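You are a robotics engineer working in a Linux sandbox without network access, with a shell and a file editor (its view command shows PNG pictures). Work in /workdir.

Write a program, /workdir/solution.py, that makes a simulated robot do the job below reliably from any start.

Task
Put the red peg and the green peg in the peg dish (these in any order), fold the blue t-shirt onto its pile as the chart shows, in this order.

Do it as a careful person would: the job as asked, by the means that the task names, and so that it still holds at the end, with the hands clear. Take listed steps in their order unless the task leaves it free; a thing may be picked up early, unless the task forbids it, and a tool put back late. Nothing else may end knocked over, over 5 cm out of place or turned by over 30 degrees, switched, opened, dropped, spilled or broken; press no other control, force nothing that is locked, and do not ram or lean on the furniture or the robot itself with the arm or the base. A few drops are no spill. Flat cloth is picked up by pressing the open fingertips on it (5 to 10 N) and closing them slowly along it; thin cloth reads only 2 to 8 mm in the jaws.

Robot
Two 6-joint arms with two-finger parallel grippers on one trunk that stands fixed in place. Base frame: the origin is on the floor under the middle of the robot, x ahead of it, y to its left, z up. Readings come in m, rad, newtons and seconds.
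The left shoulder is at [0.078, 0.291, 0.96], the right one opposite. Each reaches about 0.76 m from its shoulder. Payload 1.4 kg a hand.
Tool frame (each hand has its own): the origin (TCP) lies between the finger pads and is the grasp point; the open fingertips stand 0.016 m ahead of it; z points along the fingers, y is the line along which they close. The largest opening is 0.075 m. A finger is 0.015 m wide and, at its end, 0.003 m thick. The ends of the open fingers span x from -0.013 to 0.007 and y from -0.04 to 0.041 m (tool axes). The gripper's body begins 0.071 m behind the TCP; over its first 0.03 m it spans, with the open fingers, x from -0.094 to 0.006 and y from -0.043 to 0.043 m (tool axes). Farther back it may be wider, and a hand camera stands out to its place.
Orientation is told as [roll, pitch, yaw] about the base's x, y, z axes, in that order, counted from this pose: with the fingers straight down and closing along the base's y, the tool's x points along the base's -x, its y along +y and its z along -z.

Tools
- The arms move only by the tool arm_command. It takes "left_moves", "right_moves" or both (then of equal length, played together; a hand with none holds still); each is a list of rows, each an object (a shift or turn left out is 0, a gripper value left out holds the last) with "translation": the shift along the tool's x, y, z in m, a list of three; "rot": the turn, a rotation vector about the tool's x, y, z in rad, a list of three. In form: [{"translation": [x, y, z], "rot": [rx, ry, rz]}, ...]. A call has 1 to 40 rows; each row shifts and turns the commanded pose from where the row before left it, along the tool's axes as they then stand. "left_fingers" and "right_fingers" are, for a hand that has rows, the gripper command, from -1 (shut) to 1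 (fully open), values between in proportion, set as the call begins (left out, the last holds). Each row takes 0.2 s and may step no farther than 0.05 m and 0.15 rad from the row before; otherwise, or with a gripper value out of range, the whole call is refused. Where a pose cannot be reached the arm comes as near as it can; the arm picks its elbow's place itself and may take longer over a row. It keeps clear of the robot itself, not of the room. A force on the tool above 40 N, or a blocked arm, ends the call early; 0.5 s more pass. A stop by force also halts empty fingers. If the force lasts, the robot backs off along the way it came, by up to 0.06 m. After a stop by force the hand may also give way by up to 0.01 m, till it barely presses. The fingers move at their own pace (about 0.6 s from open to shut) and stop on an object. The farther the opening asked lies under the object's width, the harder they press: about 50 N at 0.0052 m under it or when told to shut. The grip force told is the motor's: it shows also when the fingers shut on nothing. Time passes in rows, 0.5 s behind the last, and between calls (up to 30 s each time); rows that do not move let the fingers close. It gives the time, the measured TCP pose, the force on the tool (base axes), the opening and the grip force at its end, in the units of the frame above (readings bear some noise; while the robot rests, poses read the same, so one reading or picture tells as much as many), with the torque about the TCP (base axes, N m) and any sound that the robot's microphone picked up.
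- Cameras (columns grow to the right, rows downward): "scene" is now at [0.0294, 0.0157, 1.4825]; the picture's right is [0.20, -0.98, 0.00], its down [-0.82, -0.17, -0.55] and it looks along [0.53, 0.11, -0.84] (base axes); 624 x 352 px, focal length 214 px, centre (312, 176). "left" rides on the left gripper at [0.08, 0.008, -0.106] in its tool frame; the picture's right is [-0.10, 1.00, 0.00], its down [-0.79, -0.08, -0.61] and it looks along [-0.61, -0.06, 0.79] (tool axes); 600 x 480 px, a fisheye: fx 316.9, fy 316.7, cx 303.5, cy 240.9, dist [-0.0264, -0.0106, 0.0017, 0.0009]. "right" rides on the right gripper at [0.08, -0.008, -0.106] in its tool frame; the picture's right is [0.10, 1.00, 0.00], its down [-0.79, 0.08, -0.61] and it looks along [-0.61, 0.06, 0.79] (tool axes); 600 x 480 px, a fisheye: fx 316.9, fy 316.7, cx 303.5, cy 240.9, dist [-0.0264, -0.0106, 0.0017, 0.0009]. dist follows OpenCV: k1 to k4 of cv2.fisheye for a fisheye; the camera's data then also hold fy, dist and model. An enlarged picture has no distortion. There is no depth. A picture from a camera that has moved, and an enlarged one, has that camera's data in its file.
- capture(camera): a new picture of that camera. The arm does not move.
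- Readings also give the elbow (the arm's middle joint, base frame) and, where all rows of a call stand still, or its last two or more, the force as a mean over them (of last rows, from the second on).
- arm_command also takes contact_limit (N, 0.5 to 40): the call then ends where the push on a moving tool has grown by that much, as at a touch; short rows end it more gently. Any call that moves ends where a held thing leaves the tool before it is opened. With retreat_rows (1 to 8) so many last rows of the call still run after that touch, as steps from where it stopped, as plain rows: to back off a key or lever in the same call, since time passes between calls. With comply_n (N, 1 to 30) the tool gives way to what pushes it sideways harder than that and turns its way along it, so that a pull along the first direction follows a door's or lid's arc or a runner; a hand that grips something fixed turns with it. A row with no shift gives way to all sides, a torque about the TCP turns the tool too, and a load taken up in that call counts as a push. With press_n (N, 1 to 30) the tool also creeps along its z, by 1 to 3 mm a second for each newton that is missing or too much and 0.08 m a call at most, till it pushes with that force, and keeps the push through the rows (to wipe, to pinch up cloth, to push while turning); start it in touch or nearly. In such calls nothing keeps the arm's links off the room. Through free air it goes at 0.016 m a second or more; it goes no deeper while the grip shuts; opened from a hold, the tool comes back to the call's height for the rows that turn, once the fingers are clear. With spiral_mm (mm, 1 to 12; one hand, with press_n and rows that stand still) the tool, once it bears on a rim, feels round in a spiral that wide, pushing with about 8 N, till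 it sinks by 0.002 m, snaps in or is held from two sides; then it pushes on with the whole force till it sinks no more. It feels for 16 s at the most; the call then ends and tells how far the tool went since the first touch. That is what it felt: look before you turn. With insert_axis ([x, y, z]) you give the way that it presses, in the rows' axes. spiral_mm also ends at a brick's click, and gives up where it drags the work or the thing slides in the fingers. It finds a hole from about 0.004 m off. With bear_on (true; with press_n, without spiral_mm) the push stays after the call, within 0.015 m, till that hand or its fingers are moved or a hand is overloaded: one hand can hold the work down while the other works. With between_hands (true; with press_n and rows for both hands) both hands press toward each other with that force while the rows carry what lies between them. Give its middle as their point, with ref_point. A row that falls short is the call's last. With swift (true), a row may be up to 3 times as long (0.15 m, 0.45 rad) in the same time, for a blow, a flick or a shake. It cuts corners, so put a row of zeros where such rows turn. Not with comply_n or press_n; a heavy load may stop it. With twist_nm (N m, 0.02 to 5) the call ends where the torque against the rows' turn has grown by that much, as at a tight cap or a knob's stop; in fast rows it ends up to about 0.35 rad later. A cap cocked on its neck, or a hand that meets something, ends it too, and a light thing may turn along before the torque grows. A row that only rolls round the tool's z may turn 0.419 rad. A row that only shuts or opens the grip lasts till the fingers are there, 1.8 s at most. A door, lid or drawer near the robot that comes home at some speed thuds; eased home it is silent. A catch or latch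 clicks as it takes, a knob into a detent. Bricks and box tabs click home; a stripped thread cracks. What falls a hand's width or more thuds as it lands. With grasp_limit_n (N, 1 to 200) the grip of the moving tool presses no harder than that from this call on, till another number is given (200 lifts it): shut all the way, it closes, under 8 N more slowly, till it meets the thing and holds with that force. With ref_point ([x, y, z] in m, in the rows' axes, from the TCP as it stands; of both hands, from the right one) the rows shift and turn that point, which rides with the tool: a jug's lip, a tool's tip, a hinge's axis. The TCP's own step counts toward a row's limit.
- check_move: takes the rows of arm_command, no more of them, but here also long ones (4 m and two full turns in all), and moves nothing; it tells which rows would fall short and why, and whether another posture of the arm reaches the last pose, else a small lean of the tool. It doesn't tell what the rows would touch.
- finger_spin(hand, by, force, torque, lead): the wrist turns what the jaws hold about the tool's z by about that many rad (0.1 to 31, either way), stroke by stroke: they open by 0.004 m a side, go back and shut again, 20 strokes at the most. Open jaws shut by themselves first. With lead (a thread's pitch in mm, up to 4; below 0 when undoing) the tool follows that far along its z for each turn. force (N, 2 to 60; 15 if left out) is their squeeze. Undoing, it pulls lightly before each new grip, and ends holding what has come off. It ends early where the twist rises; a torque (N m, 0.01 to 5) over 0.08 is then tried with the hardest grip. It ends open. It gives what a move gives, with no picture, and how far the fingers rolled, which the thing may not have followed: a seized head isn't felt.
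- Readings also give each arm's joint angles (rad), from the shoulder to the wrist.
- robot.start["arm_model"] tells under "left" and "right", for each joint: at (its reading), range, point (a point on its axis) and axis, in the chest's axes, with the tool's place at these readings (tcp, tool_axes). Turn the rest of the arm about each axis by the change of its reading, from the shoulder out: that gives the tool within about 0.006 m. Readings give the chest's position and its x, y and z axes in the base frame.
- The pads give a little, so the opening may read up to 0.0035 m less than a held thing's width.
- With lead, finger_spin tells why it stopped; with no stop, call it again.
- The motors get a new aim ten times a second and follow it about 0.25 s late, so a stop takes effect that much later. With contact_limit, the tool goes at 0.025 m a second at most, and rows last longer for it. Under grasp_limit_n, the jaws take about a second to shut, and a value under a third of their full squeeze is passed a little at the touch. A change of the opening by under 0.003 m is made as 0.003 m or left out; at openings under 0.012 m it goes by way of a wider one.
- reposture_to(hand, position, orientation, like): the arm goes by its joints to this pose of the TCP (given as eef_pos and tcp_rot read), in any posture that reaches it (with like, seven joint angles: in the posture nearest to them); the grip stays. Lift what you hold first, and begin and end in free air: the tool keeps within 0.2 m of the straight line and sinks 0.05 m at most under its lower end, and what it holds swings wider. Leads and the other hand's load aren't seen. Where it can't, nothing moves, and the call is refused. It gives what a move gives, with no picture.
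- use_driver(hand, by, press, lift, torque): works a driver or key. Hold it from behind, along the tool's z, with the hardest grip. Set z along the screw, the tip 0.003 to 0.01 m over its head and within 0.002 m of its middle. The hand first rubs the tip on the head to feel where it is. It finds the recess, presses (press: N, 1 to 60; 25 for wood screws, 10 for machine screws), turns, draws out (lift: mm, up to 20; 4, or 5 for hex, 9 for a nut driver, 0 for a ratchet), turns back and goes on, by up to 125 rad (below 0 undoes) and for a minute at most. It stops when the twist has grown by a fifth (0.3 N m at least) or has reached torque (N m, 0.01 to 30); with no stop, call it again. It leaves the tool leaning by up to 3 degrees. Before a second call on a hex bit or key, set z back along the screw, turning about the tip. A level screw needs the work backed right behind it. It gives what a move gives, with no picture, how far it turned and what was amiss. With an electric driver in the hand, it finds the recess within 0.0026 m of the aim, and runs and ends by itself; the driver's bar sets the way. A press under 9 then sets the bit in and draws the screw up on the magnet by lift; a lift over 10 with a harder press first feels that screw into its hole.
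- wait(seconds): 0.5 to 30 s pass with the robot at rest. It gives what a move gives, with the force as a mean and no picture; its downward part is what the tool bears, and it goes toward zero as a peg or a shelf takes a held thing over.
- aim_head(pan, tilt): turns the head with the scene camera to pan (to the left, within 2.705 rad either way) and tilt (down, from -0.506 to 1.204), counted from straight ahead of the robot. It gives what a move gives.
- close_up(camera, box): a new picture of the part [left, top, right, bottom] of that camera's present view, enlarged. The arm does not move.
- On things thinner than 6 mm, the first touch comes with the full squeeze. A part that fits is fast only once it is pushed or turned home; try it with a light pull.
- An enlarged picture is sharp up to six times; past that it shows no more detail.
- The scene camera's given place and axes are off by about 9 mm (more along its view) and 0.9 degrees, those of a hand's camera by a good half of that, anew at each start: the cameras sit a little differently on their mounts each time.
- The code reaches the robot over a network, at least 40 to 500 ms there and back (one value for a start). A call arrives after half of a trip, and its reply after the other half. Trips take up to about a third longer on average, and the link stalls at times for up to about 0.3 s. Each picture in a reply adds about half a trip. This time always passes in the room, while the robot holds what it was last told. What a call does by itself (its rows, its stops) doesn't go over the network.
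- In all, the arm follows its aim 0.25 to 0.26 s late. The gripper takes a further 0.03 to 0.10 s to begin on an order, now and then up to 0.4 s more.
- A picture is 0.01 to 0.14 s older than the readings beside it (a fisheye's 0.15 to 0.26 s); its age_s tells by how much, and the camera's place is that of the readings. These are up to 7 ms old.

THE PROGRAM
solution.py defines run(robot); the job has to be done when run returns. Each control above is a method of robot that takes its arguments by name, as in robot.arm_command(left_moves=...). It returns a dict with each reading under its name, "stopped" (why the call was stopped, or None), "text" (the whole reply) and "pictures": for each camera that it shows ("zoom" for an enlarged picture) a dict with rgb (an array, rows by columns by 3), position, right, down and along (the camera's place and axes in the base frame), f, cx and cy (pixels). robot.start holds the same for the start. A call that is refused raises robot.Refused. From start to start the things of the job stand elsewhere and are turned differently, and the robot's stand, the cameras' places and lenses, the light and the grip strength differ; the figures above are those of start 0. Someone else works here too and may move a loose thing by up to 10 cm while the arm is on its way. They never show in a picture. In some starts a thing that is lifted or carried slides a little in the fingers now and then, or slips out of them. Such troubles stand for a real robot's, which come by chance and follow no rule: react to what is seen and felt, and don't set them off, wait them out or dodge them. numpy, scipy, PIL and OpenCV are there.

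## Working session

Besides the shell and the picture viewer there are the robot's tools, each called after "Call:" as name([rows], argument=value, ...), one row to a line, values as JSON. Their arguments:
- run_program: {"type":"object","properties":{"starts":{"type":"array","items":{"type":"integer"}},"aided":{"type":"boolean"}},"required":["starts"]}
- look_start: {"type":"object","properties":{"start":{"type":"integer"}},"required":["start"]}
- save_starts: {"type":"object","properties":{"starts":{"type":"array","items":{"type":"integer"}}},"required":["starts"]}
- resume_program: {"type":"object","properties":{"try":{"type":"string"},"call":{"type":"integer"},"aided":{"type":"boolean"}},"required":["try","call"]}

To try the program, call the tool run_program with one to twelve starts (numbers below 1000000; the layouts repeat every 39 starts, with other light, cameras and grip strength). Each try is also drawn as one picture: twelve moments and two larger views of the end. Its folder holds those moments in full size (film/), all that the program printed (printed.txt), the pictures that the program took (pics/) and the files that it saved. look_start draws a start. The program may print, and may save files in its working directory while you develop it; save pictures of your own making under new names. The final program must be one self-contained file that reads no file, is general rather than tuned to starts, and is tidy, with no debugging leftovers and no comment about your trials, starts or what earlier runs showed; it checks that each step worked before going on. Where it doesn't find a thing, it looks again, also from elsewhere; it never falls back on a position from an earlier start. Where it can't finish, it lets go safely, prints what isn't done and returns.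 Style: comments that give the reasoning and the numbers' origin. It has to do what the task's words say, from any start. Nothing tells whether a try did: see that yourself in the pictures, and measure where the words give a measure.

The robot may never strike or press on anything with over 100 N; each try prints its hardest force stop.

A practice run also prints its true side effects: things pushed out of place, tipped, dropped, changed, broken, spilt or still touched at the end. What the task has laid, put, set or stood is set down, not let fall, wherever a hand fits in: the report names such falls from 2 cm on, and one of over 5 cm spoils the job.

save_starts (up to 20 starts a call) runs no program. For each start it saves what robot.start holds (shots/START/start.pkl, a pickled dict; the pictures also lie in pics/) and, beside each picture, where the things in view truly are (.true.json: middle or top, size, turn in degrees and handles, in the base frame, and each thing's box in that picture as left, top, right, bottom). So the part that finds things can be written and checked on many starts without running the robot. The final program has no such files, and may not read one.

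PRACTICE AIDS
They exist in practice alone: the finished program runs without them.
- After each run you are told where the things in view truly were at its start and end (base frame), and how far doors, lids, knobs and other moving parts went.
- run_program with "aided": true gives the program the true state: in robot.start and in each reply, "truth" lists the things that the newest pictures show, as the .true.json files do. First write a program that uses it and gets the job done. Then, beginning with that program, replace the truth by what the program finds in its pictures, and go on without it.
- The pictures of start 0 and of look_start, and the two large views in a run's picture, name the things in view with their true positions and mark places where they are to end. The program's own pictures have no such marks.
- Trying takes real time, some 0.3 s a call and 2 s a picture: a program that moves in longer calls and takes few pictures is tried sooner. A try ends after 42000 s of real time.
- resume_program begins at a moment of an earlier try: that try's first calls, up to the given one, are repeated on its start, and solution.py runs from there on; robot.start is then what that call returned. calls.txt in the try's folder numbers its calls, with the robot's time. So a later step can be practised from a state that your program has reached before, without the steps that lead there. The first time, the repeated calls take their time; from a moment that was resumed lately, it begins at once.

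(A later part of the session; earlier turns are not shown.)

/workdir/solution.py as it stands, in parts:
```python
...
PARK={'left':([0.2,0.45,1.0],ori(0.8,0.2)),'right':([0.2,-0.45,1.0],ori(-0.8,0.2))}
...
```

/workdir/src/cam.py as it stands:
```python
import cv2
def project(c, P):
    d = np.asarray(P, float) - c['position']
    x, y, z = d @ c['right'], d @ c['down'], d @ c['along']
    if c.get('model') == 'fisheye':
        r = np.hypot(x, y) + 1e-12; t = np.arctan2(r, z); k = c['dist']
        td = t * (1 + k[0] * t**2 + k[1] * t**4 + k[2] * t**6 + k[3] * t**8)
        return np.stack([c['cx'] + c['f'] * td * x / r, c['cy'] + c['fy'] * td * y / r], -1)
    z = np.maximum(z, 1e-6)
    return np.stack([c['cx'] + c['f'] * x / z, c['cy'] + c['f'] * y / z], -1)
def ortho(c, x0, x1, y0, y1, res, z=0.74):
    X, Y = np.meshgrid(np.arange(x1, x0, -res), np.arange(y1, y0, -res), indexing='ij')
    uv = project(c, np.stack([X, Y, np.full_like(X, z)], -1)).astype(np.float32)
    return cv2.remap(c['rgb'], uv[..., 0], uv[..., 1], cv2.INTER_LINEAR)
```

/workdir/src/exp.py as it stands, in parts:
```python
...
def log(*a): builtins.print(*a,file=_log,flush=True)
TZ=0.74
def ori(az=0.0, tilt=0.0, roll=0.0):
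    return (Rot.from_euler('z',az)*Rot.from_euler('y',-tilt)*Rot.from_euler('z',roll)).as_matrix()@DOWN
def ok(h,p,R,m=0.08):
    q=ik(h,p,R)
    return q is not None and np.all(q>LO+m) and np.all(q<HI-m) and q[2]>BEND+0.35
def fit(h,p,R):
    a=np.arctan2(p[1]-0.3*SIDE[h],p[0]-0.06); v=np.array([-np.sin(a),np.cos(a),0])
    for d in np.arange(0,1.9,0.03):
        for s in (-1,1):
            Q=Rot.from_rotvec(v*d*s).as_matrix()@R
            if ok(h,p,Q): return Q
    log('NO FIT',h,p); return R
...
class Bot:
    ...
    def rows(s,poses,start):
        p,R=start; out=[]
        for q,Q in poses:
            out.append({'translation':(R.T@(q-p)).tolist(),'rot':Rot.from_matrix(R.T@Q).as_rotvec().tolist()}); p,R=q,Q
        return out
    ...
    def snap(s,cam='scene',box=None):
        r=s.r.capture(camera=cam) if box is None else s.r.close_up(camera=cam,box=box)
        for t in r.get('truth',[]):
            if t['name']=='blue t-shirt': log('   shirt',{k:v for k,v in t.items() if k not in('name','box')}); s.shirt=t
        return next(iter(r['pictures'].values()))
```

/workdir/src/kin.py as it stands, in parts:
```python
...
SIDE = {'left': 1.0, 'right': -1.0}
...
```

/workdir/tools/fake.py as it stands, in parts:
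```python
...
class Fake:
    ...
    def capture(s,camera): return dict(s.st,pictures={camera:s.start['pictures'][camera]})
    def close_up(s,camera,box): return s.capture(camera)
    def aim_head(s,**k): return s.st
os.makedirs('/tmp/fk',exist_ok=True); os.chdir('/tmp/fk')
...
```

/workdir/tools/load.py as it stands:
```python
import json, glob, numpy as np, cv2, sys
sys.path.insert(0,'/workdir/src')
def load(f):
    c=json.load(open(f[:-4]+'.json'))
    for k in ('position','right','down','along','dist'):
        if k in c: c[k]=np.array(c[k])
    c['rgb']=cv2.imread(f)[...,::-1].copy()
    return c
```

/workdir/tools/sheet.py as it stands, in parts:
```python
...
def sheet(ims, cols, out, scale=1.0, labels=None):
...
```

```bash
cd /workdir; grep -h '!!' runs/00[67]*/log.txt | sed 's/[0-9.-]\+/N/g' | sort | uniq -c | sort -rn | cut -c1-420 | head -20; python3 - <<'EOF'
import pickle,json,numpy as np
s=pickle.load(open('shots/0/start.pkl','rb')); print([k for k in s]); print(s['text'][-900:])
for n in range(39):
    T={}
    for c in ('scene','left','right'):
        for t in json.load(open(f'shots/{n}/pics/000_{c}.true.json'))['things']:
            if 'centre' in t: T[t['name']+(str(t['centre'][:2]) if t['name']=='peg' else '')]=t
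    f=lambda k:(T[k]['centre'][:2],T[k].get('yaw')) if k in T else None
    print(n,'dish',f('peg dish'),'pile',f('folded blue t-shirt'),'heap',f('blue t-shirt')[0],[k[3:] for k in T if k.startswith('peg[')],[(k,f(k)) for k in T if not k.startswith(('peg','fold','blue'))])
EOF
```

```text
     23    !! stops so far: N, the hardest at N N
     12    !! left hand out of reach, approached as far as the arm can: row N (row N: the arm would meet the robot's body; short by N m and N rad)
     11    !! the left forearm leant on something, up to N N
     10    !! left hand out of reach, approached as far as the arm can: row N (row N: joint N at its end (N is at the shoulder); short by N m and N rad)
      9    !! stops so far: N
      8    !! left hand out of reach, approached as far as the arm can: row N (row N: the arm would meet the other arm; short by N m and N rad)
      7    !! right hand out of reach, approached as far as the arm can: row N (row N: joint N at its end (N is at the shoulder); short by N m and N rad)
      5    !! right hand out of reach, approached as far as the arm can: row N (row N: the arm would meet the robot's body; short by N m and N rad)
      4    !! stopped in row N (left hand): the held thing left the tool; the commanded pose is now the measured one
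      4    !! left hand out of reach, approached as far as the arm can: row N (row N: the arm can't take that pose from this posture; short by N m and N rad)
      3    !! right hand out of reach, approached as far as the arm can: row N (row N: the arm would meet the other arm; short by N m and N rad)
      2    !! stopped in row N (left hand): the force on the tool passed its limit at N N (the readings are from after the stop); the commanded pose is now the measured one
      1    !! stopped in row N (right hand): the force on the tool passed its limit at N N (the readings are from after the stop); the commanded pose is now the measured one
      1    !! stopped in row N (left hand): the arm was blocked (forearm on the robot's body); the commanded pose is now the measured one
['stopped', 'text', 't', 'left_eef_pos', 'left_tcp_rot', 'left_contact_force', 'left_ft_torque', 'left_gripper_width', 'left_grip_force', 'left_joint angles', 'left_elbow', 'right_eef_pos', 'right_tcp_rot', 'right_contact_force', 'right_ft_torque', 'right_gripper_width', 'right_grip_force', 'right_joint angles', 'right_elbow', 'chest position', 'chest axes', 'head pan, tilt', 'pictures', 'arm_model']
t: 0.0
left_eef_pos: [0.2973, 0.1497, 1.0092]
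left_tcp_rot: [-0.016, -0.004, -0.003]
left_contact_force: [-0.9, 0.1, 0.2]
left_ft_torque: [0.01, -0.01, -0.03]
left_gripper_width: 0.075
left_grip_force: 0.0
left_joint angles: [0.485, 0.175, 0.0, 1.518, 1.436, 1.559, 0.482]
left_elbow: [0.1179, 0.269, 1.22]
right_eef_pos: [0.3124, -0.1175, 0.976]
right_tcp_rot: [0.018, -0.007, 0.003]
right_contact_force: [0.3, 1.3, 0.0]
right_ft_torque: [0.01, 0.0, 0.01]
right_gripper_width: 0.075
right_grip_force: 0.2
right_joint angles: [0.546, 0.278, 0.0, 1.524, 1.326, 1.559, 0.543]
right_elbow: [0.1391, -0.2519, 1.2139]
chest position: [0.0, -0.0001, 0.9599]
chest axes: [[1.0, 0.0, 0.0], [0.0, 1.0, 0.0], [0.0, 0.0, 1.0]]
head pan, tilt: [0.204, 0.993]
0 dish ([0.528, 0.279], -62.0) pile ([0.603, -0.374], -88.0) heap [0.592, -0.115] ['[0.525, 0.136]', '[0.42, -0.25]'] []
1 dish ([0.446, 0.457], -177.0) pile ([0.528, -0.224], -97.0) heap [0.597, 0.18] ['[0.419, 0.05]', '[0.475, -0.059]'] []
2 dish ([0.48, 0.43], -90.0) pile ([0.476, -0.341], -88.0) heap [0.461, 0.1] ['[0.312, 0.27]', '[0.446, -0.081]'] []
3 dish ([0.279, 0.13], 97.0) pile ([0.377, -0.484], -95.0) heap [0.423, -0.113] ['[0.399, 0.238]', '[0.347, -0.27]'] []
4 dish ([0.446, 0.405], -170.0) pile ([0.549, -0.379], -104.0) heap [0.47, -0.047] ['[0.376, 0.173]', '[0.345, -0.433]'] []
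5 dish ([0.48, 0.43], -90.0) pile ([0.486, -0.339], -73.0) heap [0.441, 0.107] ['[0.301, 0.33]', '[0.287, -0.029]'] []
6 dish ([0.37, 0.458], 1.0) pile ([0.651, -0.371], -80.0) heap [0.542, 0.009] ['[0.386, 0.258]', '[0.338, -0.443]'] []
7 dish ([0.458, 0.348], 75.0) pile ([0.573, -0.399], -99.0) heap [0.566, -0.113] ['[0.386, 0.133]', '[0.396, -0.266]'] []
8 dish ([0.251, 0.532], -97.0) pile ([0.431, -0.223], -80.0) heap [0.454, 0.163] ['[0.364, 0.373]', '[0.243, -0.265]'] []
9 dish ([0.379, 0.348], 86.0) pile ([0.46, -0.297], -119.0) heap [0.488, 0.106] ['[0.314, 0.537]', '[0.35, -0.03]'] []
10 dish ([0.335, 0.435], 71.0) pile ([0.572, -0.245], -69.0) heap [0.489, 0.158] ['[0.483, 0.577]', '[0.391, -0.005]'] []
11 dish ([0.359, 0.468], 2.0) pile ([0.424, -0.153], -76.0) heap [0.459, 0.087] ['[0.34, 0.313]', '[0.233, -0.201]'] []
12 dish ([0.304, 0.388], 138.0) pile ([0.425, -0.125], -86.0) heap [0.402, 0.115] ['[0.214, 0.17]', '[0.24, -0.188]'] []
13 dish ([0.367, 0.487], 115.0) pile ([0.444, -0.197], -92.0) heap [0.489, 0.043] ['[0.466, 0.294]', '[0.325, -0.423]'] []
14 dish ([0.355, 0.556], 93.0) pile ([0.369, -0.261], -105.0) heap [0.445, 0.171] ['[0.264, 0.314]', '[0.415, 0.012]'] []
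15 dish ([0.48, 0.33], -90.0) pile ([0.461, -0.394], -88.0) heap [0.389, -0.046] ['[0.38, 0.216]', '[0.373, -0.228]'] []
16 dish ([0.403, 0.107], -28.0) pile ([0.465, -0.557], -92.0) heap [0.432, -0.194] ['[0.349, 0.275]', '[0.394, -0.322]'] []
17 dish ([0.48, 0.23], -90.0) pile None heap [0.442, -0.102] ['[0.324, 0.027]', '[0.457, -0.299]'] []
18 dish ([0.38, 0.53], -90.0) pile ([0.43, -0.143], -76.0) heap [0.41, 0.108] ['[0.203, 0.459]', '[0.206, -0.065]'] []
19 dish ([0.48, 0.33], -90.0) pile ([0.479, -0.418], -122.0) heap [0.456, 0.001] ['[0.386, 0.204]', '[0.357, -0.207]'] []
20 dish ([0.357, 0.332], 127.0) pile None heap [0.457, -0.08] ['[0.34, 0.169]', '[0.367, -0.409]'] []
21 dish ([0.34, 0.39], -169.0) pile ([0.474, -0.107], -95.0) heap [0.365, 0.131] ['[0.413, 0.565]', '[0.237, -0.082]'] []
22 dish None pile ([0.106, -0.423], -143.0) heap [0.422, -0.186] ['[0.384, 0.111]', '[0.244, -0.173]'] []
23 dish None pile ([0.255, -0.455], -122.0) heap [0.46, -0.23] ['[0.585, -0.006]', '[0.206, -0.222]'] []
24 dish ([0.53, 0.53], -90.0) pile ([0.559, -0.23], -108.0) heap [0.56, 0.167] ['[0.464, 0.415]', '[0.356, 0.13]'] []
25 dish ([0.43, 0.43], -90.0) pile ([0.479, -0.333], -83.0) heap [0.444, 0.131] ['[0.303, 0.389]', '[0.252, -0.04]'] []
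26 dish ([0.419, 0.389], -38.0) pile ([0.475, -0.25], -79.0) heap [0.523, 0.063] ['[0.337, 0.217]', '[0.362, 0.063]'] []
27 dish ([0.48, 0.38], -90.0) pile ([0.514, -0.275], -114.0) heap [0.456, 0.034] ['[0.293, 0.205]', '[0.305, -0.292]'] []
28 dish ([0.53, 0.38], -90.0) pile None heap [0.514, 0.058] ['[0.342, 0.282]', '[0.356, -0.228]'] []
29 dish None pile None heap [0.511, -0.354] ['[0.499, -0.093]', '[0.231, -0.37]'] []
30 dish ([0.415, 0.263], -99.0) pile ([0.543, -0.407], -93.0) heap [0.513, -0.035] ['[0.35, 0.026]', '[0.384, -0.15]'] []
31 dish ([0.411, 0.55], -131.0) pile ([0.519, -0.261], -115.0) heap [0.556, 0.15] ['[0.355, 0.331]', '[0.477, -0.014]'] []
32 dish ([0.38, 0.38], -90.0) pile ([0.443, -0.354], -91.0) heap [0.403, -0.017] ['[0.211, 0.211]', '[0.186, 0.04]'] []
33 dish ([0.494, -0.056], 156.0) pile ([0.151, -0.527], -145.0) heap [0.365, -0.341] ['[0.392, 0.022]', '[0.233, -0.248]'] []
34 dish None pile ([0.577, -0.113], -106.0) heap [0.545, 0.198] ['[0.373, 0.312]', '[0.363, 0.021]'] []
35 dish ([0.53, 0.43], -90.0) pile ([0.577, -0.342], -62.0) heap [0.486, 0.079] ['[0.393, 0.521]', '[0.498, -0.102]'] []
36 dish ([0.48, 0.23], -90.0) pile None heap [0.414, -0.158] ['[0.442, 0.107]', '[0.333, -0.322]'] []
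37 dish ([0.43, 0.38], -90.0) pile ([0.422, -0.397], -104.0) heap [0.447, 0.0] ['[0.302, 0.229]', '[0.357, -0.149]'] []
38 dish ([0.43, 0.28], -90.0) pile ([0.457, -0.427], -91.0) heap [0.429, -0.063] ['[0.257, -0.106]', '[0.382, -0.269]'] []
```

```bash
cd /workdir; ls runs/007_start38/film runs/005_start22/film runs/005_start22/pics; python3 - <<'EOF'
import sys,glob; sys.path.insert(0,'tools'); sys.path.insert(0,'src')
from load import load; from sheet import sheet
import numpy as np, cv2
exec(open('src/cam.py').read())
I=[];L=[]
for n in (0,3,12,16,21,22,29,33):
    f=sorted(glob.glob(f'runs/005_start{n}/pics/*_scene.png'))[-1]; c=load(f)
    o=ortho(c,-0.05,0.95,-0.85,0.75,0.0035)[...,::-1].copy()
    for s in (1,-1):
        for r in (0.49,0.65): cv2.circle(o,(int((0.75-0.3*s)/0.0035),int((0.95-0.06)/0.0035)),int(r/0.0035),(0,0,255) if s>0 else (0,160,0),1)
    I.append(o);L.append(n)
sheet(I,4,'view/a.png',labels=L)
EOF
```

```text
runs/005_start22/film:
00_0s.png
01_0s.png
02_0s.png
03_3s.png
04_3s.png
05_3s.png
06_3s.png
07_3s.png
08_3s.png
09_4s.png
10_4s.png
11_4s.png

runs/005_start22/pics:
000_left.json
000_left.png
000_right.json
000_right.png
000_scene.json
000_scene.png
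003_scene.json
003_scene.png
004_zoom.json
004_zoom.png

runs/007_start38/film:
00_0s.png
01_8s.png
02_20s.png
03_26s.png
04_32s.png
05_41s.png
06_56s.png
07_61s.png
08_67s.png
09_75s.png
10_88s.png
11_93s.png
```

View /workdir/view/a.png

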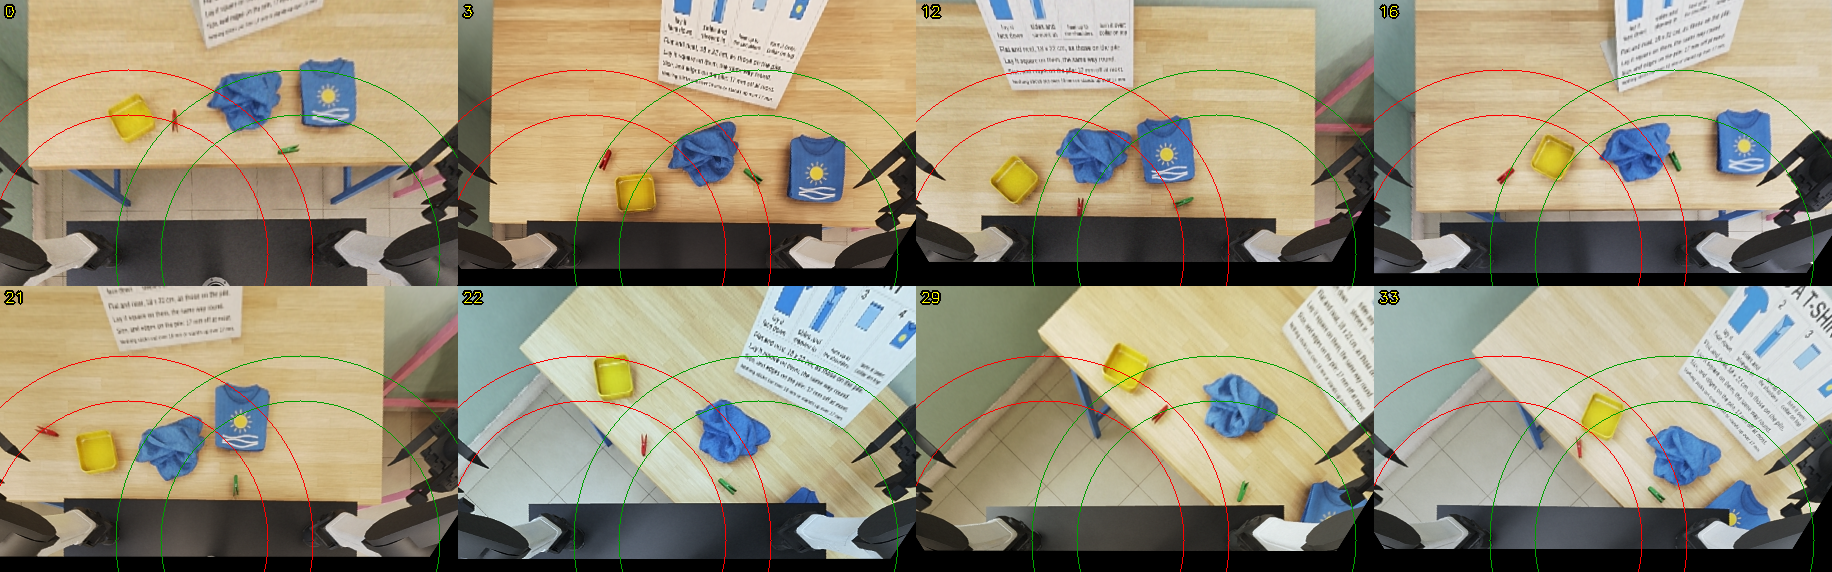

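View /workdir/runs/007_start38/film.png

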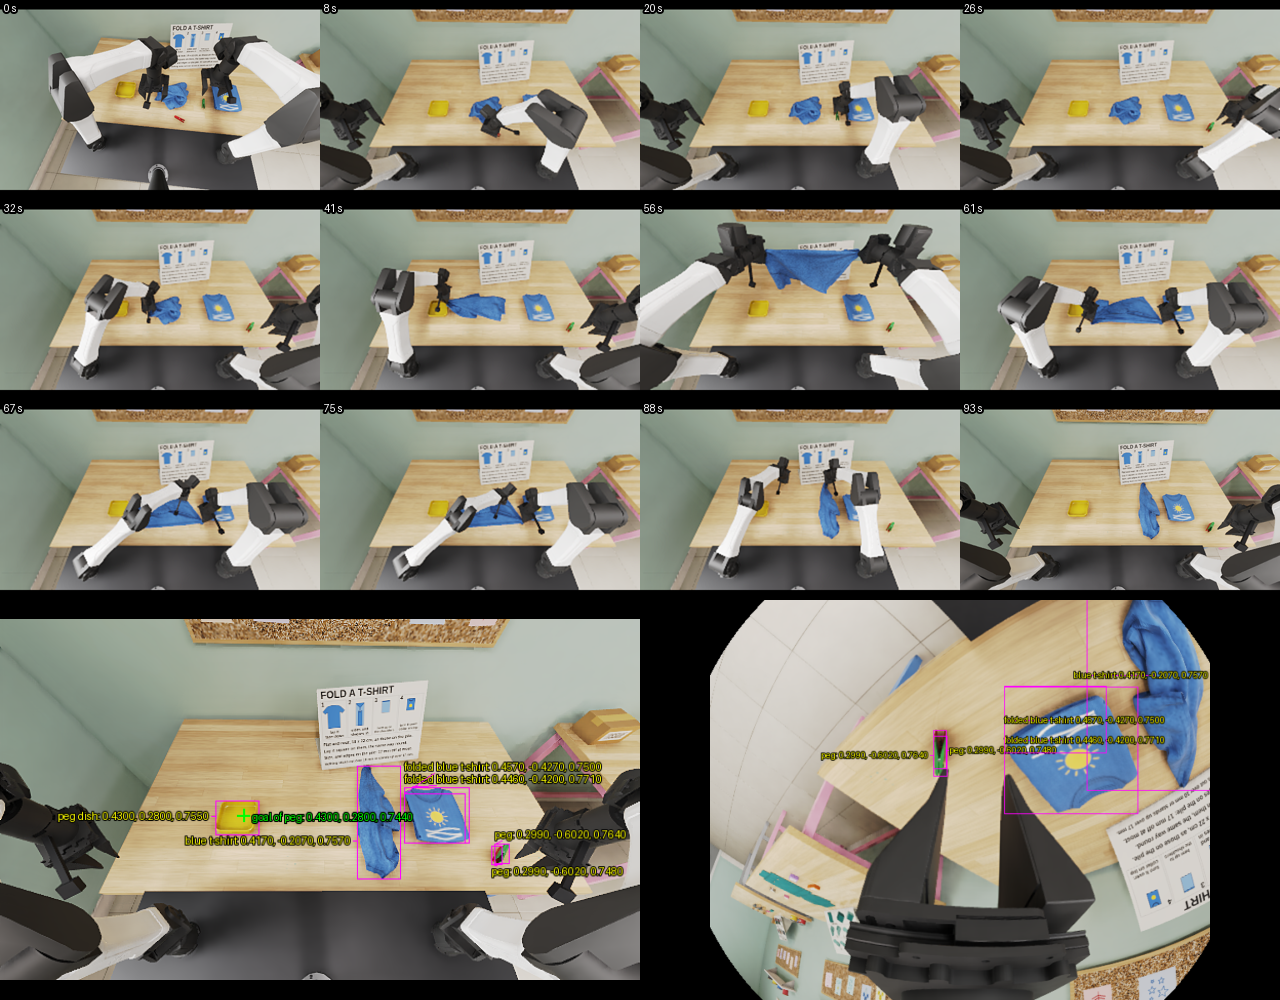

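```bash
cd /workdir; cat > e.py <<'EOF'
import pickle
def run(robot):
    b=Bot(robot); D=[]; Q=[]
    seed=int(1000*abs(robot.start['left_eef_pos'][0]*7+robot.start['right_eef_pos'][1]*13)); rg=np.random.default_rng(seed)
    def go(tag,**k):
        r=b.go(**k); D.append(dict(tag=tag,cmd=dict(b.cmd),hands=[h for h in SIDE if h in k],**{a:v for a,v in r.items() if a!='pictures'})); return r
    go('park',**PARK); robot.aim_head(pan=0,tilt=1.0)
    r=robot.capture(camera='scene'); c=r['pictures']['scene']; pickle.dump(r.get('truth'),open('truth.pkl','wb')); b.snap('scene',[136,75,488,273])
    o=ortho(c,0.1,0.9,-0.7,0.7,0.005).astype(int); wood=(o[...,0]>o[...,2]+35)&(o[...,2]>0.35*o[...,0])&(o[...,1]>0.6*o[...,0])
    d=cv2.distanceTransform(cv2.medianBlur(wood.astype(np.uint8),3),2,5)*0.005
    for h in SIDE:
        n=0
        for it in range(3000):
            xy=rg.uniform([0.3,-0.5],[0.7,0.5]); i,j=int((0.9-xy[0])/0.005),int((0.7-xy[1])/0.005)
            t=rg.uniform(-0.3,0.6); R=ori(np.arctan2(xy[1]-0.3*SIDE[h],xy[0]-0.06)+rg.uniform(-1.6,1.6),t)
            p=np.r_[xy,TZ]-R[:,2]*0.016+[0,0,0.007*abs(np.sin(t))]; cam=p+R@[0.09,0,-0.106]
            if d[i,j]<0.07 or cam[0]<0.24 or (cam[2]<0.84 and d[int((0.9-cam[0])/0.005),int((0.7-cam[1])/0.005)]<0.05) or not(ok(h,p,R) and ok(h,p+[0,0,0.15],R)): continue
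            if any(np.linalg.norm(xy-np.array(u['centre'][:2]))<0.07 for u in r.get('truth',[]) if 'centre' in u): continue
            go('high',fingers=-0.1,**{h:(p+[0,0,0.15],R)}); go('hover',**{h:(p+[0,0,0.02],R)})
            uv=project(c,p); b.snap('scene',[int(uv[0])-52,int(uv[1])-30,int(uv[0])+52,int(uv[1])+29]); b.snap(h)
            go('press1',n=3,**{h:(p-[0,0,0.012],R)}); go('press2',n=1,**{h:(p-[0,0,0.022],R)}); go('shut',n=1,fingers=-1,**{h:(None,None)})
            b.snap('scene',[int(uv[0])-52,int(uv[1])-30,int(uv[0])+52,int(uv[1])+29]); b.snap(h)
            go('up',**{h:(p+[0,0,0.15],R)}); n+=1
            pickle.dump(D,open('D.pkl','wb'))
            if n==4: break
        go('park',**{h:PARK[h]})
    def ask(goal):
        kw={h+'_moves':b.rows(g,b.cmd[h]) for h,g in goal.items()}
        try: t=robot.check_move(**kw); Q.append((goal,dict(b.cmd),t['text'])); log('CHECK',{k:v for k,v in t.items() if k=='text' or len(Q)==1})
        except robot.Refused as e: log('REFUSED',e)
    def pose(h,p):
        for k in range(200):
            R=ori(np.arctan2(p[1]-0.3*SIDE[h],p[0]-0.06)+rg.uniform(-2,2),rg.uniform(-0.6,0.7))@Rot.from_rotvec([rg.normal()*0.15,0,0]).as_matrix()
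            if ok(h,p,R): return p,R
    for k in range(100):
        h='left' if k%2 else 'right'; g=pose(h,rg.uniform([0.1,-0.6,0.756],[0.33,0.6,0.86]))
        if g: ask({h:[(np.array([0.38,g[0][1],0.9]),fit(h,np.array([0.38,g[0][1],0.9]),g[1])),g]})
    for k in range(150):
        m=rg.uniform([0.33,-0.15,0.76],[0.55,0.15,0.8]); a=rg.uniform(-1.7,1.7); u=np.array([np.sin(a),np.cos(a),0])*rg.uniform(0.04,0.15)
        g={h:pose(h,m+u*SIDE[h]) for h in SIDE}
        if all(g.values()): ask({h:[(g[h][0]+[0,0.15*SIDE[h],0.03],g[h][1]),g[h]] for h in SIDE})
    pickle.dump(Q,open('Q.pkl','wb'))
EOF
cat src/kin.py src/cam.py src/exp.py e.py > solution.py; sed -i 's/    def aim_head(s,\*\*k): return s.st/    def aim_head(s,**k): return s.st\n    def check_move(s,**k): return dict(text="")/' tools/fake.py; python3 tools/fake.py 1 2 2>&1 | tail -5
```

```text
  File "/workdir/tools/fake.py", line 26, in <module>
    g={}; exec(open('/workdir/solution.py').read(),g); f=Fake(int(n)); g['run'](f); print(n,'time',f.st['t']); os.system('grep "NO FIT" log.txt')
                                                                       ~~~~~~~~^^^
  File "<string>", line 128, in run
NameError: name 'PARK' is not defined
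```

Call:
run_program(starts=[1,7,9,10,14,15], aided=true)

```text
start 1: the program crashed; ended at 0 s after 0 calls; force stops 0; side effects: none; picture: runs/008_start1/film.png
truly, at the start (base frame, m): peg middle [0.419, 0.05, 0.748], turned -85.0 degrees; peg dish top [0.446, 0.457, 0.744], turned -177.0 degrees; peg middle [0.475, -0.059, 0.748], turned -126.0 degrees; blue t-shirt middle [0.597, 0.18, 0.766], its own corners (two of the hem, then the upper outer ends) [[0.616, 0.179, 0.741], [0.568, 0.225, 0.741], [0.537, 0.254, 0.745], [0.68, 0.127, 0.741]], the middle of its top edge [0.566, 0.291, 0.741], 24% lying open; peg dish middle [0.446, 0.457, 0.755], turned -177.0 degrees; folded blue t-shirt middle [0.518, -0.212, 0.771], turned -94.0 degrees; folded blue t-shirt middle [0.528, -0.224, 0.75], turned -97.0 degrees
truly, at the end (base frame, m): peg middle [0.419, 0.05, 0.748], turned -85.0 degrees; peg dish top [0.446, 0.457, 0.744], turned -177.0 degrees; peg middle [0.475, -0.059, 0.748], turned -126.0 degrees; blue t-shirt middle [0.597, 0.18, 0.766], its own corners (two of the hem, then the upper outer ends) [[0.616, 0.179, 0.741], [0.568, 0.225, 0.741], [0.537, 0.254, 0.745], [0.68, 0.127, 0.741]], the middle of its top edge [0.566, 0.291, 0.741], 24% lying open; peg dish middle [0.446, 0.457, 0.755], turned -177.0 degrees; folded blue t-shirt middle [0.518, -0.212, 0.771], turned -94.0 degrees; folded blue t-shirt middle [0.528, -0.224, 0.75], turned -97.0 degrees
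Traceback (most recent call last):
  File "solution.py", line 128, in run
    go('park',**PARK); robot.aim_head(pan=0,tilt=1.0)
                ^^^^
NameError: name 'PARK' is not defined

start 7: the program crashed; ended at 0 s after 0 calls; force stops 0; side effects: none; picture: runs/008_start7/film.png
truly, at the start (base frame, m): peg middle [0.386, 0.133, 0.748], turned 121.0 degrees; peg dish top [0.458, 0.348, 0.744], turned 75.0 degrees; peg middle [0.396, -0.266, 0.748], turned -115.0 degrees; blue t-shirt middle [0.566, -0.113, 0.766], its own corners (two of the hem, then the upper outer ends) [[0.584, -0.12, 0.741], [0.551, -0.062, 0.741], [0.529, -0.026, 0.745], [0.631, -0.188, 0.741]], the middle of its top edge [0.568, 0.002, 0.741], 24% lying open; peg dish middle [0.458, 0.348, 0.755], turned 75.0 degrees; folded blue t-shirt middle [0.564, -0.384, 0.771], turned -96.0 degrees; folded blue t-shirt middle [0.573, -0.399, 0.75], turned -99.0 degrees
truly, at the end (base frame, m): peg middle [0.386, 0.133, 0.748], turned 121.0 degrees; peg dish top [0.458, 0.348, 0.744], turned 75.0 degrees; peg middle [0.396, -0.266, 0.748], turned -115.0 degrees; blue t-shirt middle [0.566, -0.113, 0.766], its own corners (two of the hem, then the upper outer ends) [[0.584, -0.12, 0.741], [0.551, -0.062, 0.741], [0.529, -0.026, 0.745], [0.631, -0.188, 0.741]], the middle of its top edge [0.568, 0.002, 0.741], 24% lying open; peg dish middle [0.458, 0.348, 0.755], turned 75.0 degrees; folded blue t-shirt middle [0.564, -0.384, 0.771], turned -96.0 degrees; folded blue t-shirt middle [0.573, -0.399, 0.75], turned -99.0 degrees
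Traceback (most recent call last):
  File "solution.py", line 128, in run
    go('park',**PARK); robot.aim_head(pan=0,tilt=1.0)
                ^^^^
NameError: name 'PARK' is not defined

start 9: the program crashed; ended at 0 s after 0 calls; force stops 0; side effects: none; picture: runs/008_start9/film.png
truly, at the start (base frame, m): peg middle [0.314, 0.537, 0.748], turned -128.0 degrees; peg dish top [0.379, 0.348, 0.744], turned 86.0 degrees; peg middle [0.35, -0.03, 0.748], turned -160.0 degrees; blue t-shirt middle [0.488, 0.106, 0.766], its own corners (two of the hem, then the upper outer ends) [[0.506, 0.1, 0.741], [0.469, 0.156, 0.741], [0.446, 0.191, 0.745], [0.557, 0.036, 0.741]], the middle of its top edge [0.482, 0.221, 0.741], 24% lying open; folded blue t-shirt middle [0.456, -0.29, 0.771], turned -117.0 degrees; peg dish middle [0.379, 0.348, 0.755], turned 86.0 degrees; folded blue t-shirt middle [0.46, -0.297, 0.75], turned -119.0 degrees
truly, at the end (base frame, m): peg middle [0.314, 0.537, 0.748], turned -128.0 degrees; peg dish top [0.379, 0.348, 0.744], turned 86.0 degrees; peg middle [0.35, -0.03, 0.748], turned -160.0 degrees; blue t-shirt middle [0.488, 0.106, 0.766], its own corners (two of the hem, then the upper outer ends) [[0.506, 0.1, 0.741], [0.469, 0.156, 0.741], [0.446, 0.191, 0.745], [0.557, 0.036, 0.741]], the middle of its top edge [0.482, 0.221, 0.741], 24% lying open; folded blue t-shirt middle [0.456, -0.29, 0.771], turned -117.0 degrees; peg dish middle [0.379, 0.348, 0.755], turned 86.0 degrees; folded blue t-shirt middle [0.46, -0.297, 0.75], turned -119.0 degrees
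Traceback (most recent call last):
  File "solution.py", line 128, in run
    go('park',**PARK); robot.aim_head(pan=0,tilt=1.0)
                ^^^^
NameError: name 'PARK' is not defined

start 10: the program crashed; ended at 0 s after 0 calls; force stops 0; side effects: none; picture: runs/008_start10/film.png
truly, at the start (base frame, m): peg middle [0.483, 0.577, 0.748], turned 18.0 degrees; peg dish top [0.335, 0.435, 0.744], turned 71.0 degrees; peg middle [0.391, -0.005, 0.748], turned -108.0 degrees; blue t-shirt middle [0.489, 0.158, 0.766], its own corners (two of the hem, then the upper outer ends) [[0.508, 0.157, 0.741], [0.458, 0.202, 0.741], [0.426, 0.229, 0.745], [0.574, 0.108, 0.741]], the middle of its top edge [0.454, 0.267, 0.741], 24% lying open; peg dish middle [0.335, 0.435, 0.755], turned 71.0 degrees; folded blue t-shirt middle [0.56, -0.242, 0.771], turned -66.0 degrees; folded blue t-shirt middle [0.572, -0.245, 0.75], turned -69.0 degrees
truly, at the end (base frame, m): peg middle [0.483, 0.577, 0.748], turned 18.0 degrees; peg dish top [0.335, 0.435, 0.744], turned 71.0 degrees; peg middle [0.391, -0.005, 0.748], turned -108.0 degrees; blue t-shirt middle [0.489, 0.158, 0.766], its own corners (two of the hem, then the upper outer ends) [[0.508, 0.157, 0.741], [0.458, 0.202, 0.741], [0.426, 0.229, 0.745], [0.574, 0.108, 0.741]], the middle of its top edge [0.454, 0.267, 0.741], 24% lying open; peg dish middle [0.335, 0.435, 0.755], turned 71.0 degrees; folded blue t-shirt middle [0.56, -0.242, 0.771], turned -66.0 degrees; folded blue t-shirt middle [0.572, -0.245, 0.75], turned -69.0 degrees
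Traceback (most recent call last):
  File "solution.py", line 128, in run
    go('park',**PARK); robot.aim_head(pan=0,tilt=1.0)
                ^^^^
NameError: name 'PARK' is not defined

start 14: the program crashed; ended at 0 s after 0 calls; force stops 0; side effects: none; picture: runs/008_start14/film.png
truly, at the start (base frame, m): peg middle [0.264, 0.314, 0.748], turned 15.0 degrees; peg dish top [0.355, 0.556, 0.744], turned 93.0 degrees; peg middle [0.415, 0.012, 0.748], turned -105.0 degrees; blue t-shirt middle [0.445, 0.171, 0.766], its own corners (two of the hem, then the upper outer ends) [[0.463, 0.163, 0.741], [0.432, 0.222, 0.741], [0.412, 0.259, 0.745], [0.507, 0.094, 0.741]], the middle of its top edge [0.451, 0.285, 0.741], 24% lying open; folded blue t-shirt middle [0.361, -0.248, 0.771], turned -102.0 degrees; folded blue t-shirt middle [0.369, -0.261, 0.75], turned -105.0 degrees; peg dish middle [0.355, 0.556, 0.755], turned 93.0 degrees
truly, at the end (base frame, m): peg middle [0.264, 0.314, 0.748], turned 15.0 degrees; peg dish top [0.355, 0.556, 0.744], turned 93.0 degrees; peg middle [0.415, 0.012, 0.748], turned -105.0 degrees; blue t-shirt middle [0.445, 0.171, 0.766], its own corners (two of the hem, then the upper outer ends) [[0.463, 0.163, 0.741], [0.432, 0.222, 0.741], [0.412, 0.259, 0.745], [0.507, 0.094, 0.741]], the middle of its top edge [0.451, 0.285, 0.741], 24% lying open; folded blue t-shirt middle [0.361, -0.248, 0.771], turned -102.0 degrees; folded blue t-shirt middle [0.369, -0.261, 0.75], turned -105.0 degrees; peg dish middle [0.355, 0.556, 0.755], turned 93.0 degrees
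Traceback (most recent call last):
  File "solution.py", line 128, in run
    go('park',**PARK); robot.aim_head(pan=0,tilt=1.0)
                ^^^^
NameError: name 'PARK' is not defined

start 15: the program crashed; ended at 0 s after 0 calls; force stops 0; side effects: none; picture: runs/008_start15/film.png
truly, at the start (base frame, m): peg middle [0.38, 0.216, 0.748], turned 78.0 degrees; peg dish top [0.48, 0.33, 0.744], turned -90.0 degrees; peg middle [0.373, -0.228, 0.748], turned -67.0 degrees; blue t-shirt middle [0.389, -0.046, 0.766], its own corners (two of the hem, then the upper outer ends) [[0.408, -0.049, 0.741], [0.364, 0.002, 0.741], [0.336, 0.033, 0.745], [0.467, -0.106, 0.741]], the middle of its top edge [0.368, 0.068, 0.741], 24% lying open; peg dish middle [0.48, 0.33, 0.755], turned -90.0 degrees; folded blue t-shirt middle [0.461, -0.394, 0.771], turned -88.0 degrees
truly, at the end (base frame, m): peg middle [0.38, 0.216, 0.748], turned 78.0 degrees; peg dish top [0.48, 0.33, 0.744], turned -90.0 degrees; peg middle [0.373, -0.228, 0.748], turned -67.0 degrees; blue t-shirt middle [0.389, -0.046, 0.766], its own corners (two of the hem, then the upper outer ends) [[0.408, -0.049, 0.741], [0.364, 0.002, 0.741], [0.336, 0.033, 0.745], [0.467, -0.106, 0.741]], the middle of its top edge [0.368, 0.068, 0.741], 24% lying open; peg dish middle [0.48, 0.33, 0.755], turned -90.0 degrees; folded blue t-shirt middle [0.461, -0.394, 0.771], turned -88.0 degrees
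Traceback (most recent call last):
  File "solution.py", line 128, in run
    go('park',**PARK); robot.aim_head(pan=0,tilt=1.0)
                ^^^^
NameError: name 'PARK' is not defined
```

```bash
cd /workdir; echo "PARK={'left':([0.2,0.45,1.0],ori(0.8,0.2)),'right':([0.2,-0.45,1.0],ori(-0.8,0.2))}" >> src/exp.py; cat src/kin.py src/cam.py src/exp.py e.py > solution.py; python3 tools/fake.py 1 2 2>&1 | grep -v unreach | tail -5
```

```text
NO FIT left [0.38   0.0513 0.9   ]
NO FIT right [ 0.38   -0.1283  0.9   ]
NO FIT left [0.38   0.3939 0.9   ]
1 time 30.699999999999996
2 time 81.89999999999998
```

Call:
run_program(starts=[1,7,9,10,14,15], aided=true)

```text
start 1: the program ran to its end; ended at 74 s after 273 calls; force stops 0; side effects: none; picture: runs/009_start1/film.png
truly, at the start (base frame, m): peg middle [0.419, 0.05, 0.748], turned -85.0 degrees; peg dish top [0.446, 0.457, 0.744], turned -177.0 degrees; peg middle [0.475, -0.059, 0.748], turned -126.0 degrees; blue t-shirt middle [0.597, 0.18, 0.766], its own corners (two of the hem, then the upper outer ends) [[0.616, 0.179, 0.741], [0.568, 0.225, 0.741], [0.537, 0.254, 0.745], [0.68, 0.127, 0.741]], the middle of its top edge [0.566, 0.291, 0.741], 24% lying open; peg dish middle [0.446, 0.457, 0.755], turned -177.0 degrees; folded blue t-shirt middle [0.518, -0.212, 0.771], turned -94.0 degrees; folded blue t-shirt middle [0.528, -0.224, 0.75], turned -97.0 degrees
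truly, at the end (base frame, m): peg middle [0.419, 0.05, 0.748], turned -85.0 degrees; peg dish top [0.446, 0.457, 0.744], turned -177.0 degrees; peg middle [0.475, -0.059, 0.748], turned -126.0 degrees; blue t-shirt middle [0.597, 0.18, 0.766], its own corners (two of the hem, then the upper outer ends) [[0.616, 0.179, 0.741], [0.568, 0.225, 0.741], [0.537, 0.254, 0.745], [0.68, 0.127, 0.741]], the middle of its top edge [0.566, 0.291, 0.741], 24% lying open; peg dish middle [0.446, 0.457, 0.755], turned -177.0 degrees

start 7: the program ran to its end; ended at 132 s after 307 calls; force stops 0; side effects: none; picture: runs/009_start7/film.png
truly, at the start (base frame, m): peg middle [0.386, 0.133, 0.748], turned 121.0 degrees; peg dish top [0.458, 0.348, 0.744], turned 75.0 degrees; peg middle [0.396, -0.266, 0.748], turned -115.0 degrees; blue t-shirt middle [0.566, -0.113, 0.766], its own corners (two of the hem, then the upper outer ends) [[0.584, -0.12, 0.741], [0.551, -0.062, 0.741], [0.529, -0.026, 0.745], [0.631, -0.188, 0.741]], the middle of its top edge [0.568, 0.002, 0.741], 24% lying open; peg dish middle [0.458, 0.348, 0.755], turned 75.0 degrees; folded blue t-shirt middle [0.564, -0.384, 0.771], turned -96.0 degrees; folded blue t-shirt middle [0.573, -0.399, 0.75], turned -99.0 degrees
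truly, at the end (base frame, m): peg middle [0.386, 0.133, 0.748], turned 121.0 degrees; peg dish top [0.458, 0.348, 0.744], turned 75.0 degrees; peg middle [0.396, -0.266, 0.748], turned -115.0 degrees; blue t-shirt middle [0.566, -0.113, 0.766], its own corners (two of the hem, then the upper outer ends) [[0.584, -0.12, 0.741], [0.551, -0.062, 0.741], [0.529, -0.026, 0.745], [0.631, -0.188, 0.741]], the middle of its top edge [0.568, 0.002, 0.741], 24% lying open; peg dish middle [0.458, 0.348, 0.755], turned 75.0 degrees

start 9: the program ran to its end; ended at 104 s after 306 calls; force stops 0; side effects: none; picture: runs/009_start9/film.png
truly, at the start (base frame, m): peg middle [0.314, 0.537, 0.748], turned -128.0 degrees; peg dish top [0.379, 0.348, 0.744], turned 86.0 degrees; peg middle [0.35, -0.03, 0.748], turned -160.0 degrees; blue t-shirt middle [0.488, 0.106, 0.766], its own corners (two of the hem, then the upper outer ends) [[0.506, 0.1, 0.741], [0.469, 0.156, 0.741], [0.446, 0.191, 0.745], [0.557, 0.036, 0.741]], the middle of its top edge [0.482, 0.221, 0.741], 24% lying open; folded blue t-shirt middle [0.456, -0.29, 0.771], turned -117.0 degrees; peg dish middle [0.379, 0.348, 0.755], turned 86.0 degrees; folded blue t-shirt middle [0.46, -0.297, 0.75], turned -119.0 degrees
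truly, at the end (base frame, m): peg middle [0.314, 0.537, 0.748], turned -128.0 degrees; peg dish top [0.379, 0.348, 0.744], turned 86.0 degrees; peg middle [0.35, -0.03, 0.748], turned -160.0 degrees; blue t-shirt middle [0.488, 0.106, 0.766], its own corners (two of the hem, then the upper outer ends) [[0.506, 0.1, 0.741], [0.469, 0.156, 0.741], [0.446, 0.191, 0.745], [0.557, 0.036, 0.741]], the middle of its top edge [0.482, 0.221, 0.741], 24% lying open; peg dish middle [0.379, 0.348, 0.755], turned 86.0 degrees; folded blue t-shirt middle [0.456, -0.29, 0.771], turned -117.0 degrees; folded blue t-shirt middle [0.46, -0.297, 0.75], turned -119.0 degrees

start 10: the program ran to its end; ended at 87 s after 305 calls; force stops 0; side effects: none; picture: runs/009_start10/film.png
truly, at the start (base frame, m): peg middle [0.483, 0.577, 0.748], turned 18.0 degrees; peg dish top [0.335, 0.435, 0.744], turned 71.0 degrees; peg middle [0.391, -0.005, 0.748], turned -108.0 degrees; blue t-shirt middle [0.489, 0.158, 0.766], its own corners (two of the hem, then the upper outer ends) [[0.508, 0.157, 0.741], [0.458, 0.202, 0.741], [0.426, 0.229, 0.745], [0.574, 0.108, 0.741]], the middle of its top edge [0.454, 0.267, 0.741], 24% lying open; peg dish middle [0.335, 0.435, 0.755], turned 71.0 degrees; folded blue t-shirt middle [0.56, -0.242, 0.771], turned -66.0 degrees; folded blue t-shirt middle [0.572, -0.245, 0.75], turned -69.0 degrees
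truly, at the end (base frame, m): peg middle [0.483, 0.577, 0.748], turned 18.0 degrees; peg dish top [0.335, 0.435, 0.744], turned 71.0 degrees; peg middle [0.391, -0.005, 0.748], turned -108.0 degrees; blue t-shirt middle [0.489, 0.158, 0.766], its own corners (two of the hem, then the upper outer ends) [[0.508, 0.157, 0.741], [0.458, 0.202, 0.741], [0.426, 0.229, 0.745], [0.574, 0.108, 0.741]], the middle of its top edge [0.454, 0.267, 0.741], 24% lying open; peg dish middle [0.335, 0.435, 0.755], turned 71.0 degrees

start 14: the program ran to its end; ended at 156 s after 309 calls; force stops 0; side effects: none; picture: runs/009_start14/film.png
truly, at the start (base frame, m): peg middle [0.264, 0.314, 0.748], turned 15.0 degrees; peg dish top [0.355, 0.556, 0.744], turned 93.0 degrees; peg middle [0.415, 0.012, 0.748], turned -105.0 degrees; blue t-shirt middle [0.445, 0.171, 0.766], its own corners (two of the hem, then the upper outer ends) [[0.463, 0.163, 0.741], [0.432, 0.222, 0.741], [0.412, 0.259, 0.745], [0.507, 0.094, 0.741]], the middle of its top edge [0.451, 0.285, 0.741], 24% lying open; folded blue t-shirt middle [0.361, -0.248, 0.771], turned -102.0 degrees; folded blue t-shirt middle [0.369, -0.261, 0.75], turned -105.0 degrees; peg dish middle [0.355, 0.556, 0.755], turned 93.0 degrees
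truly, at the end (base frame, m): peg middle [0.264, 0.314, 0.748], turned 15.0 degrees; peg dish top [0.355, 0.556, 0.744], turned 93.0 degrees; peg middle [0.415, 0.012, 0.748], turned -105.0 degrees; blue t-shirt middle [0.445, 0.171, 0.766], its own corners (two of the hem, then the upper outer ends) [[0.463, 0.163, 0.741], [0.432, 0.222, 0.741], [0.412, 0.259, 0.745], [0.507, 0.094, 0.741]], the middle of its top edge [0.451, 0.285, 0.741], 24% lying open; folded blue t-shirt middle [0.358, -0.237, 0.771], turned -105.0 degrees; folded blue t-shirt middle [0.365, -0.249, 0.75], turned -108.0 degrees; peg dish middle [0.355, 0.556, 0.755], turned 93.0 degrees

start 15: the program ran to its end; ended at 45 s after 232 calls; force stops 0; side effects: none; picture: runs/009_start15/film.png
truly, at the start (base frame, m): peg middle [0.38, 0.216, 0.748], turned 78.0 degrees; peg dish top [0.48, 0.33, 0.744], turned -90.0 degrees; peg middle [0.373, -0.228, 0.748], turned -67.0 degrees; blue t-shirt middle [0.389, -0.046, 0.766], its own corners (two of the hem, then the upper outer ends) [[0.408, -0.049, 0.741], [0.364, 0.002, 0.741], [0.336, 0.033, 0.745], [0.467, -0.106, 0.741]], the middle of its top edge [0.368, 0.068, 0.741], 24% lying open; peg dish middle [0.48, 0.33, 0.755], turned -90.0 degrees; folded blue t-shirt middle [0.461, -0.394, 0.771], turned -88.0 degrees
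truly, at the end (base frame, m): peg middle [0.38, 0.216, 0.748], turned 78.0 degrees; peg dish top [0.48, 0.33, 0.744], turned -90.0 degrees; peg middle [0.373, -0.228, 0.748], turned -67.0 degrees; blue t-shirt middle [0.389, -0.046, 0.766], its own corners (two of the hem, then the upper outer ends) [[0.408, -0.049, 0.741], [0.364, 0.002, 0.741], [0.336, 0.033, 0.745], [0.467, -0.106, 0.741]], the middle of its top edge [0.368, 0.068, 0.741], 24% lying open; folded blue t-shirt middle [0.461, -0.394, 0.771], turned -88.0 degrees; folded blue t-shirt middle [0.472, -0.401, 0.75], turned -91.0 degrees; peg dish middle [0.48, 0.33, 0.755], turned -90.0 degrees
```

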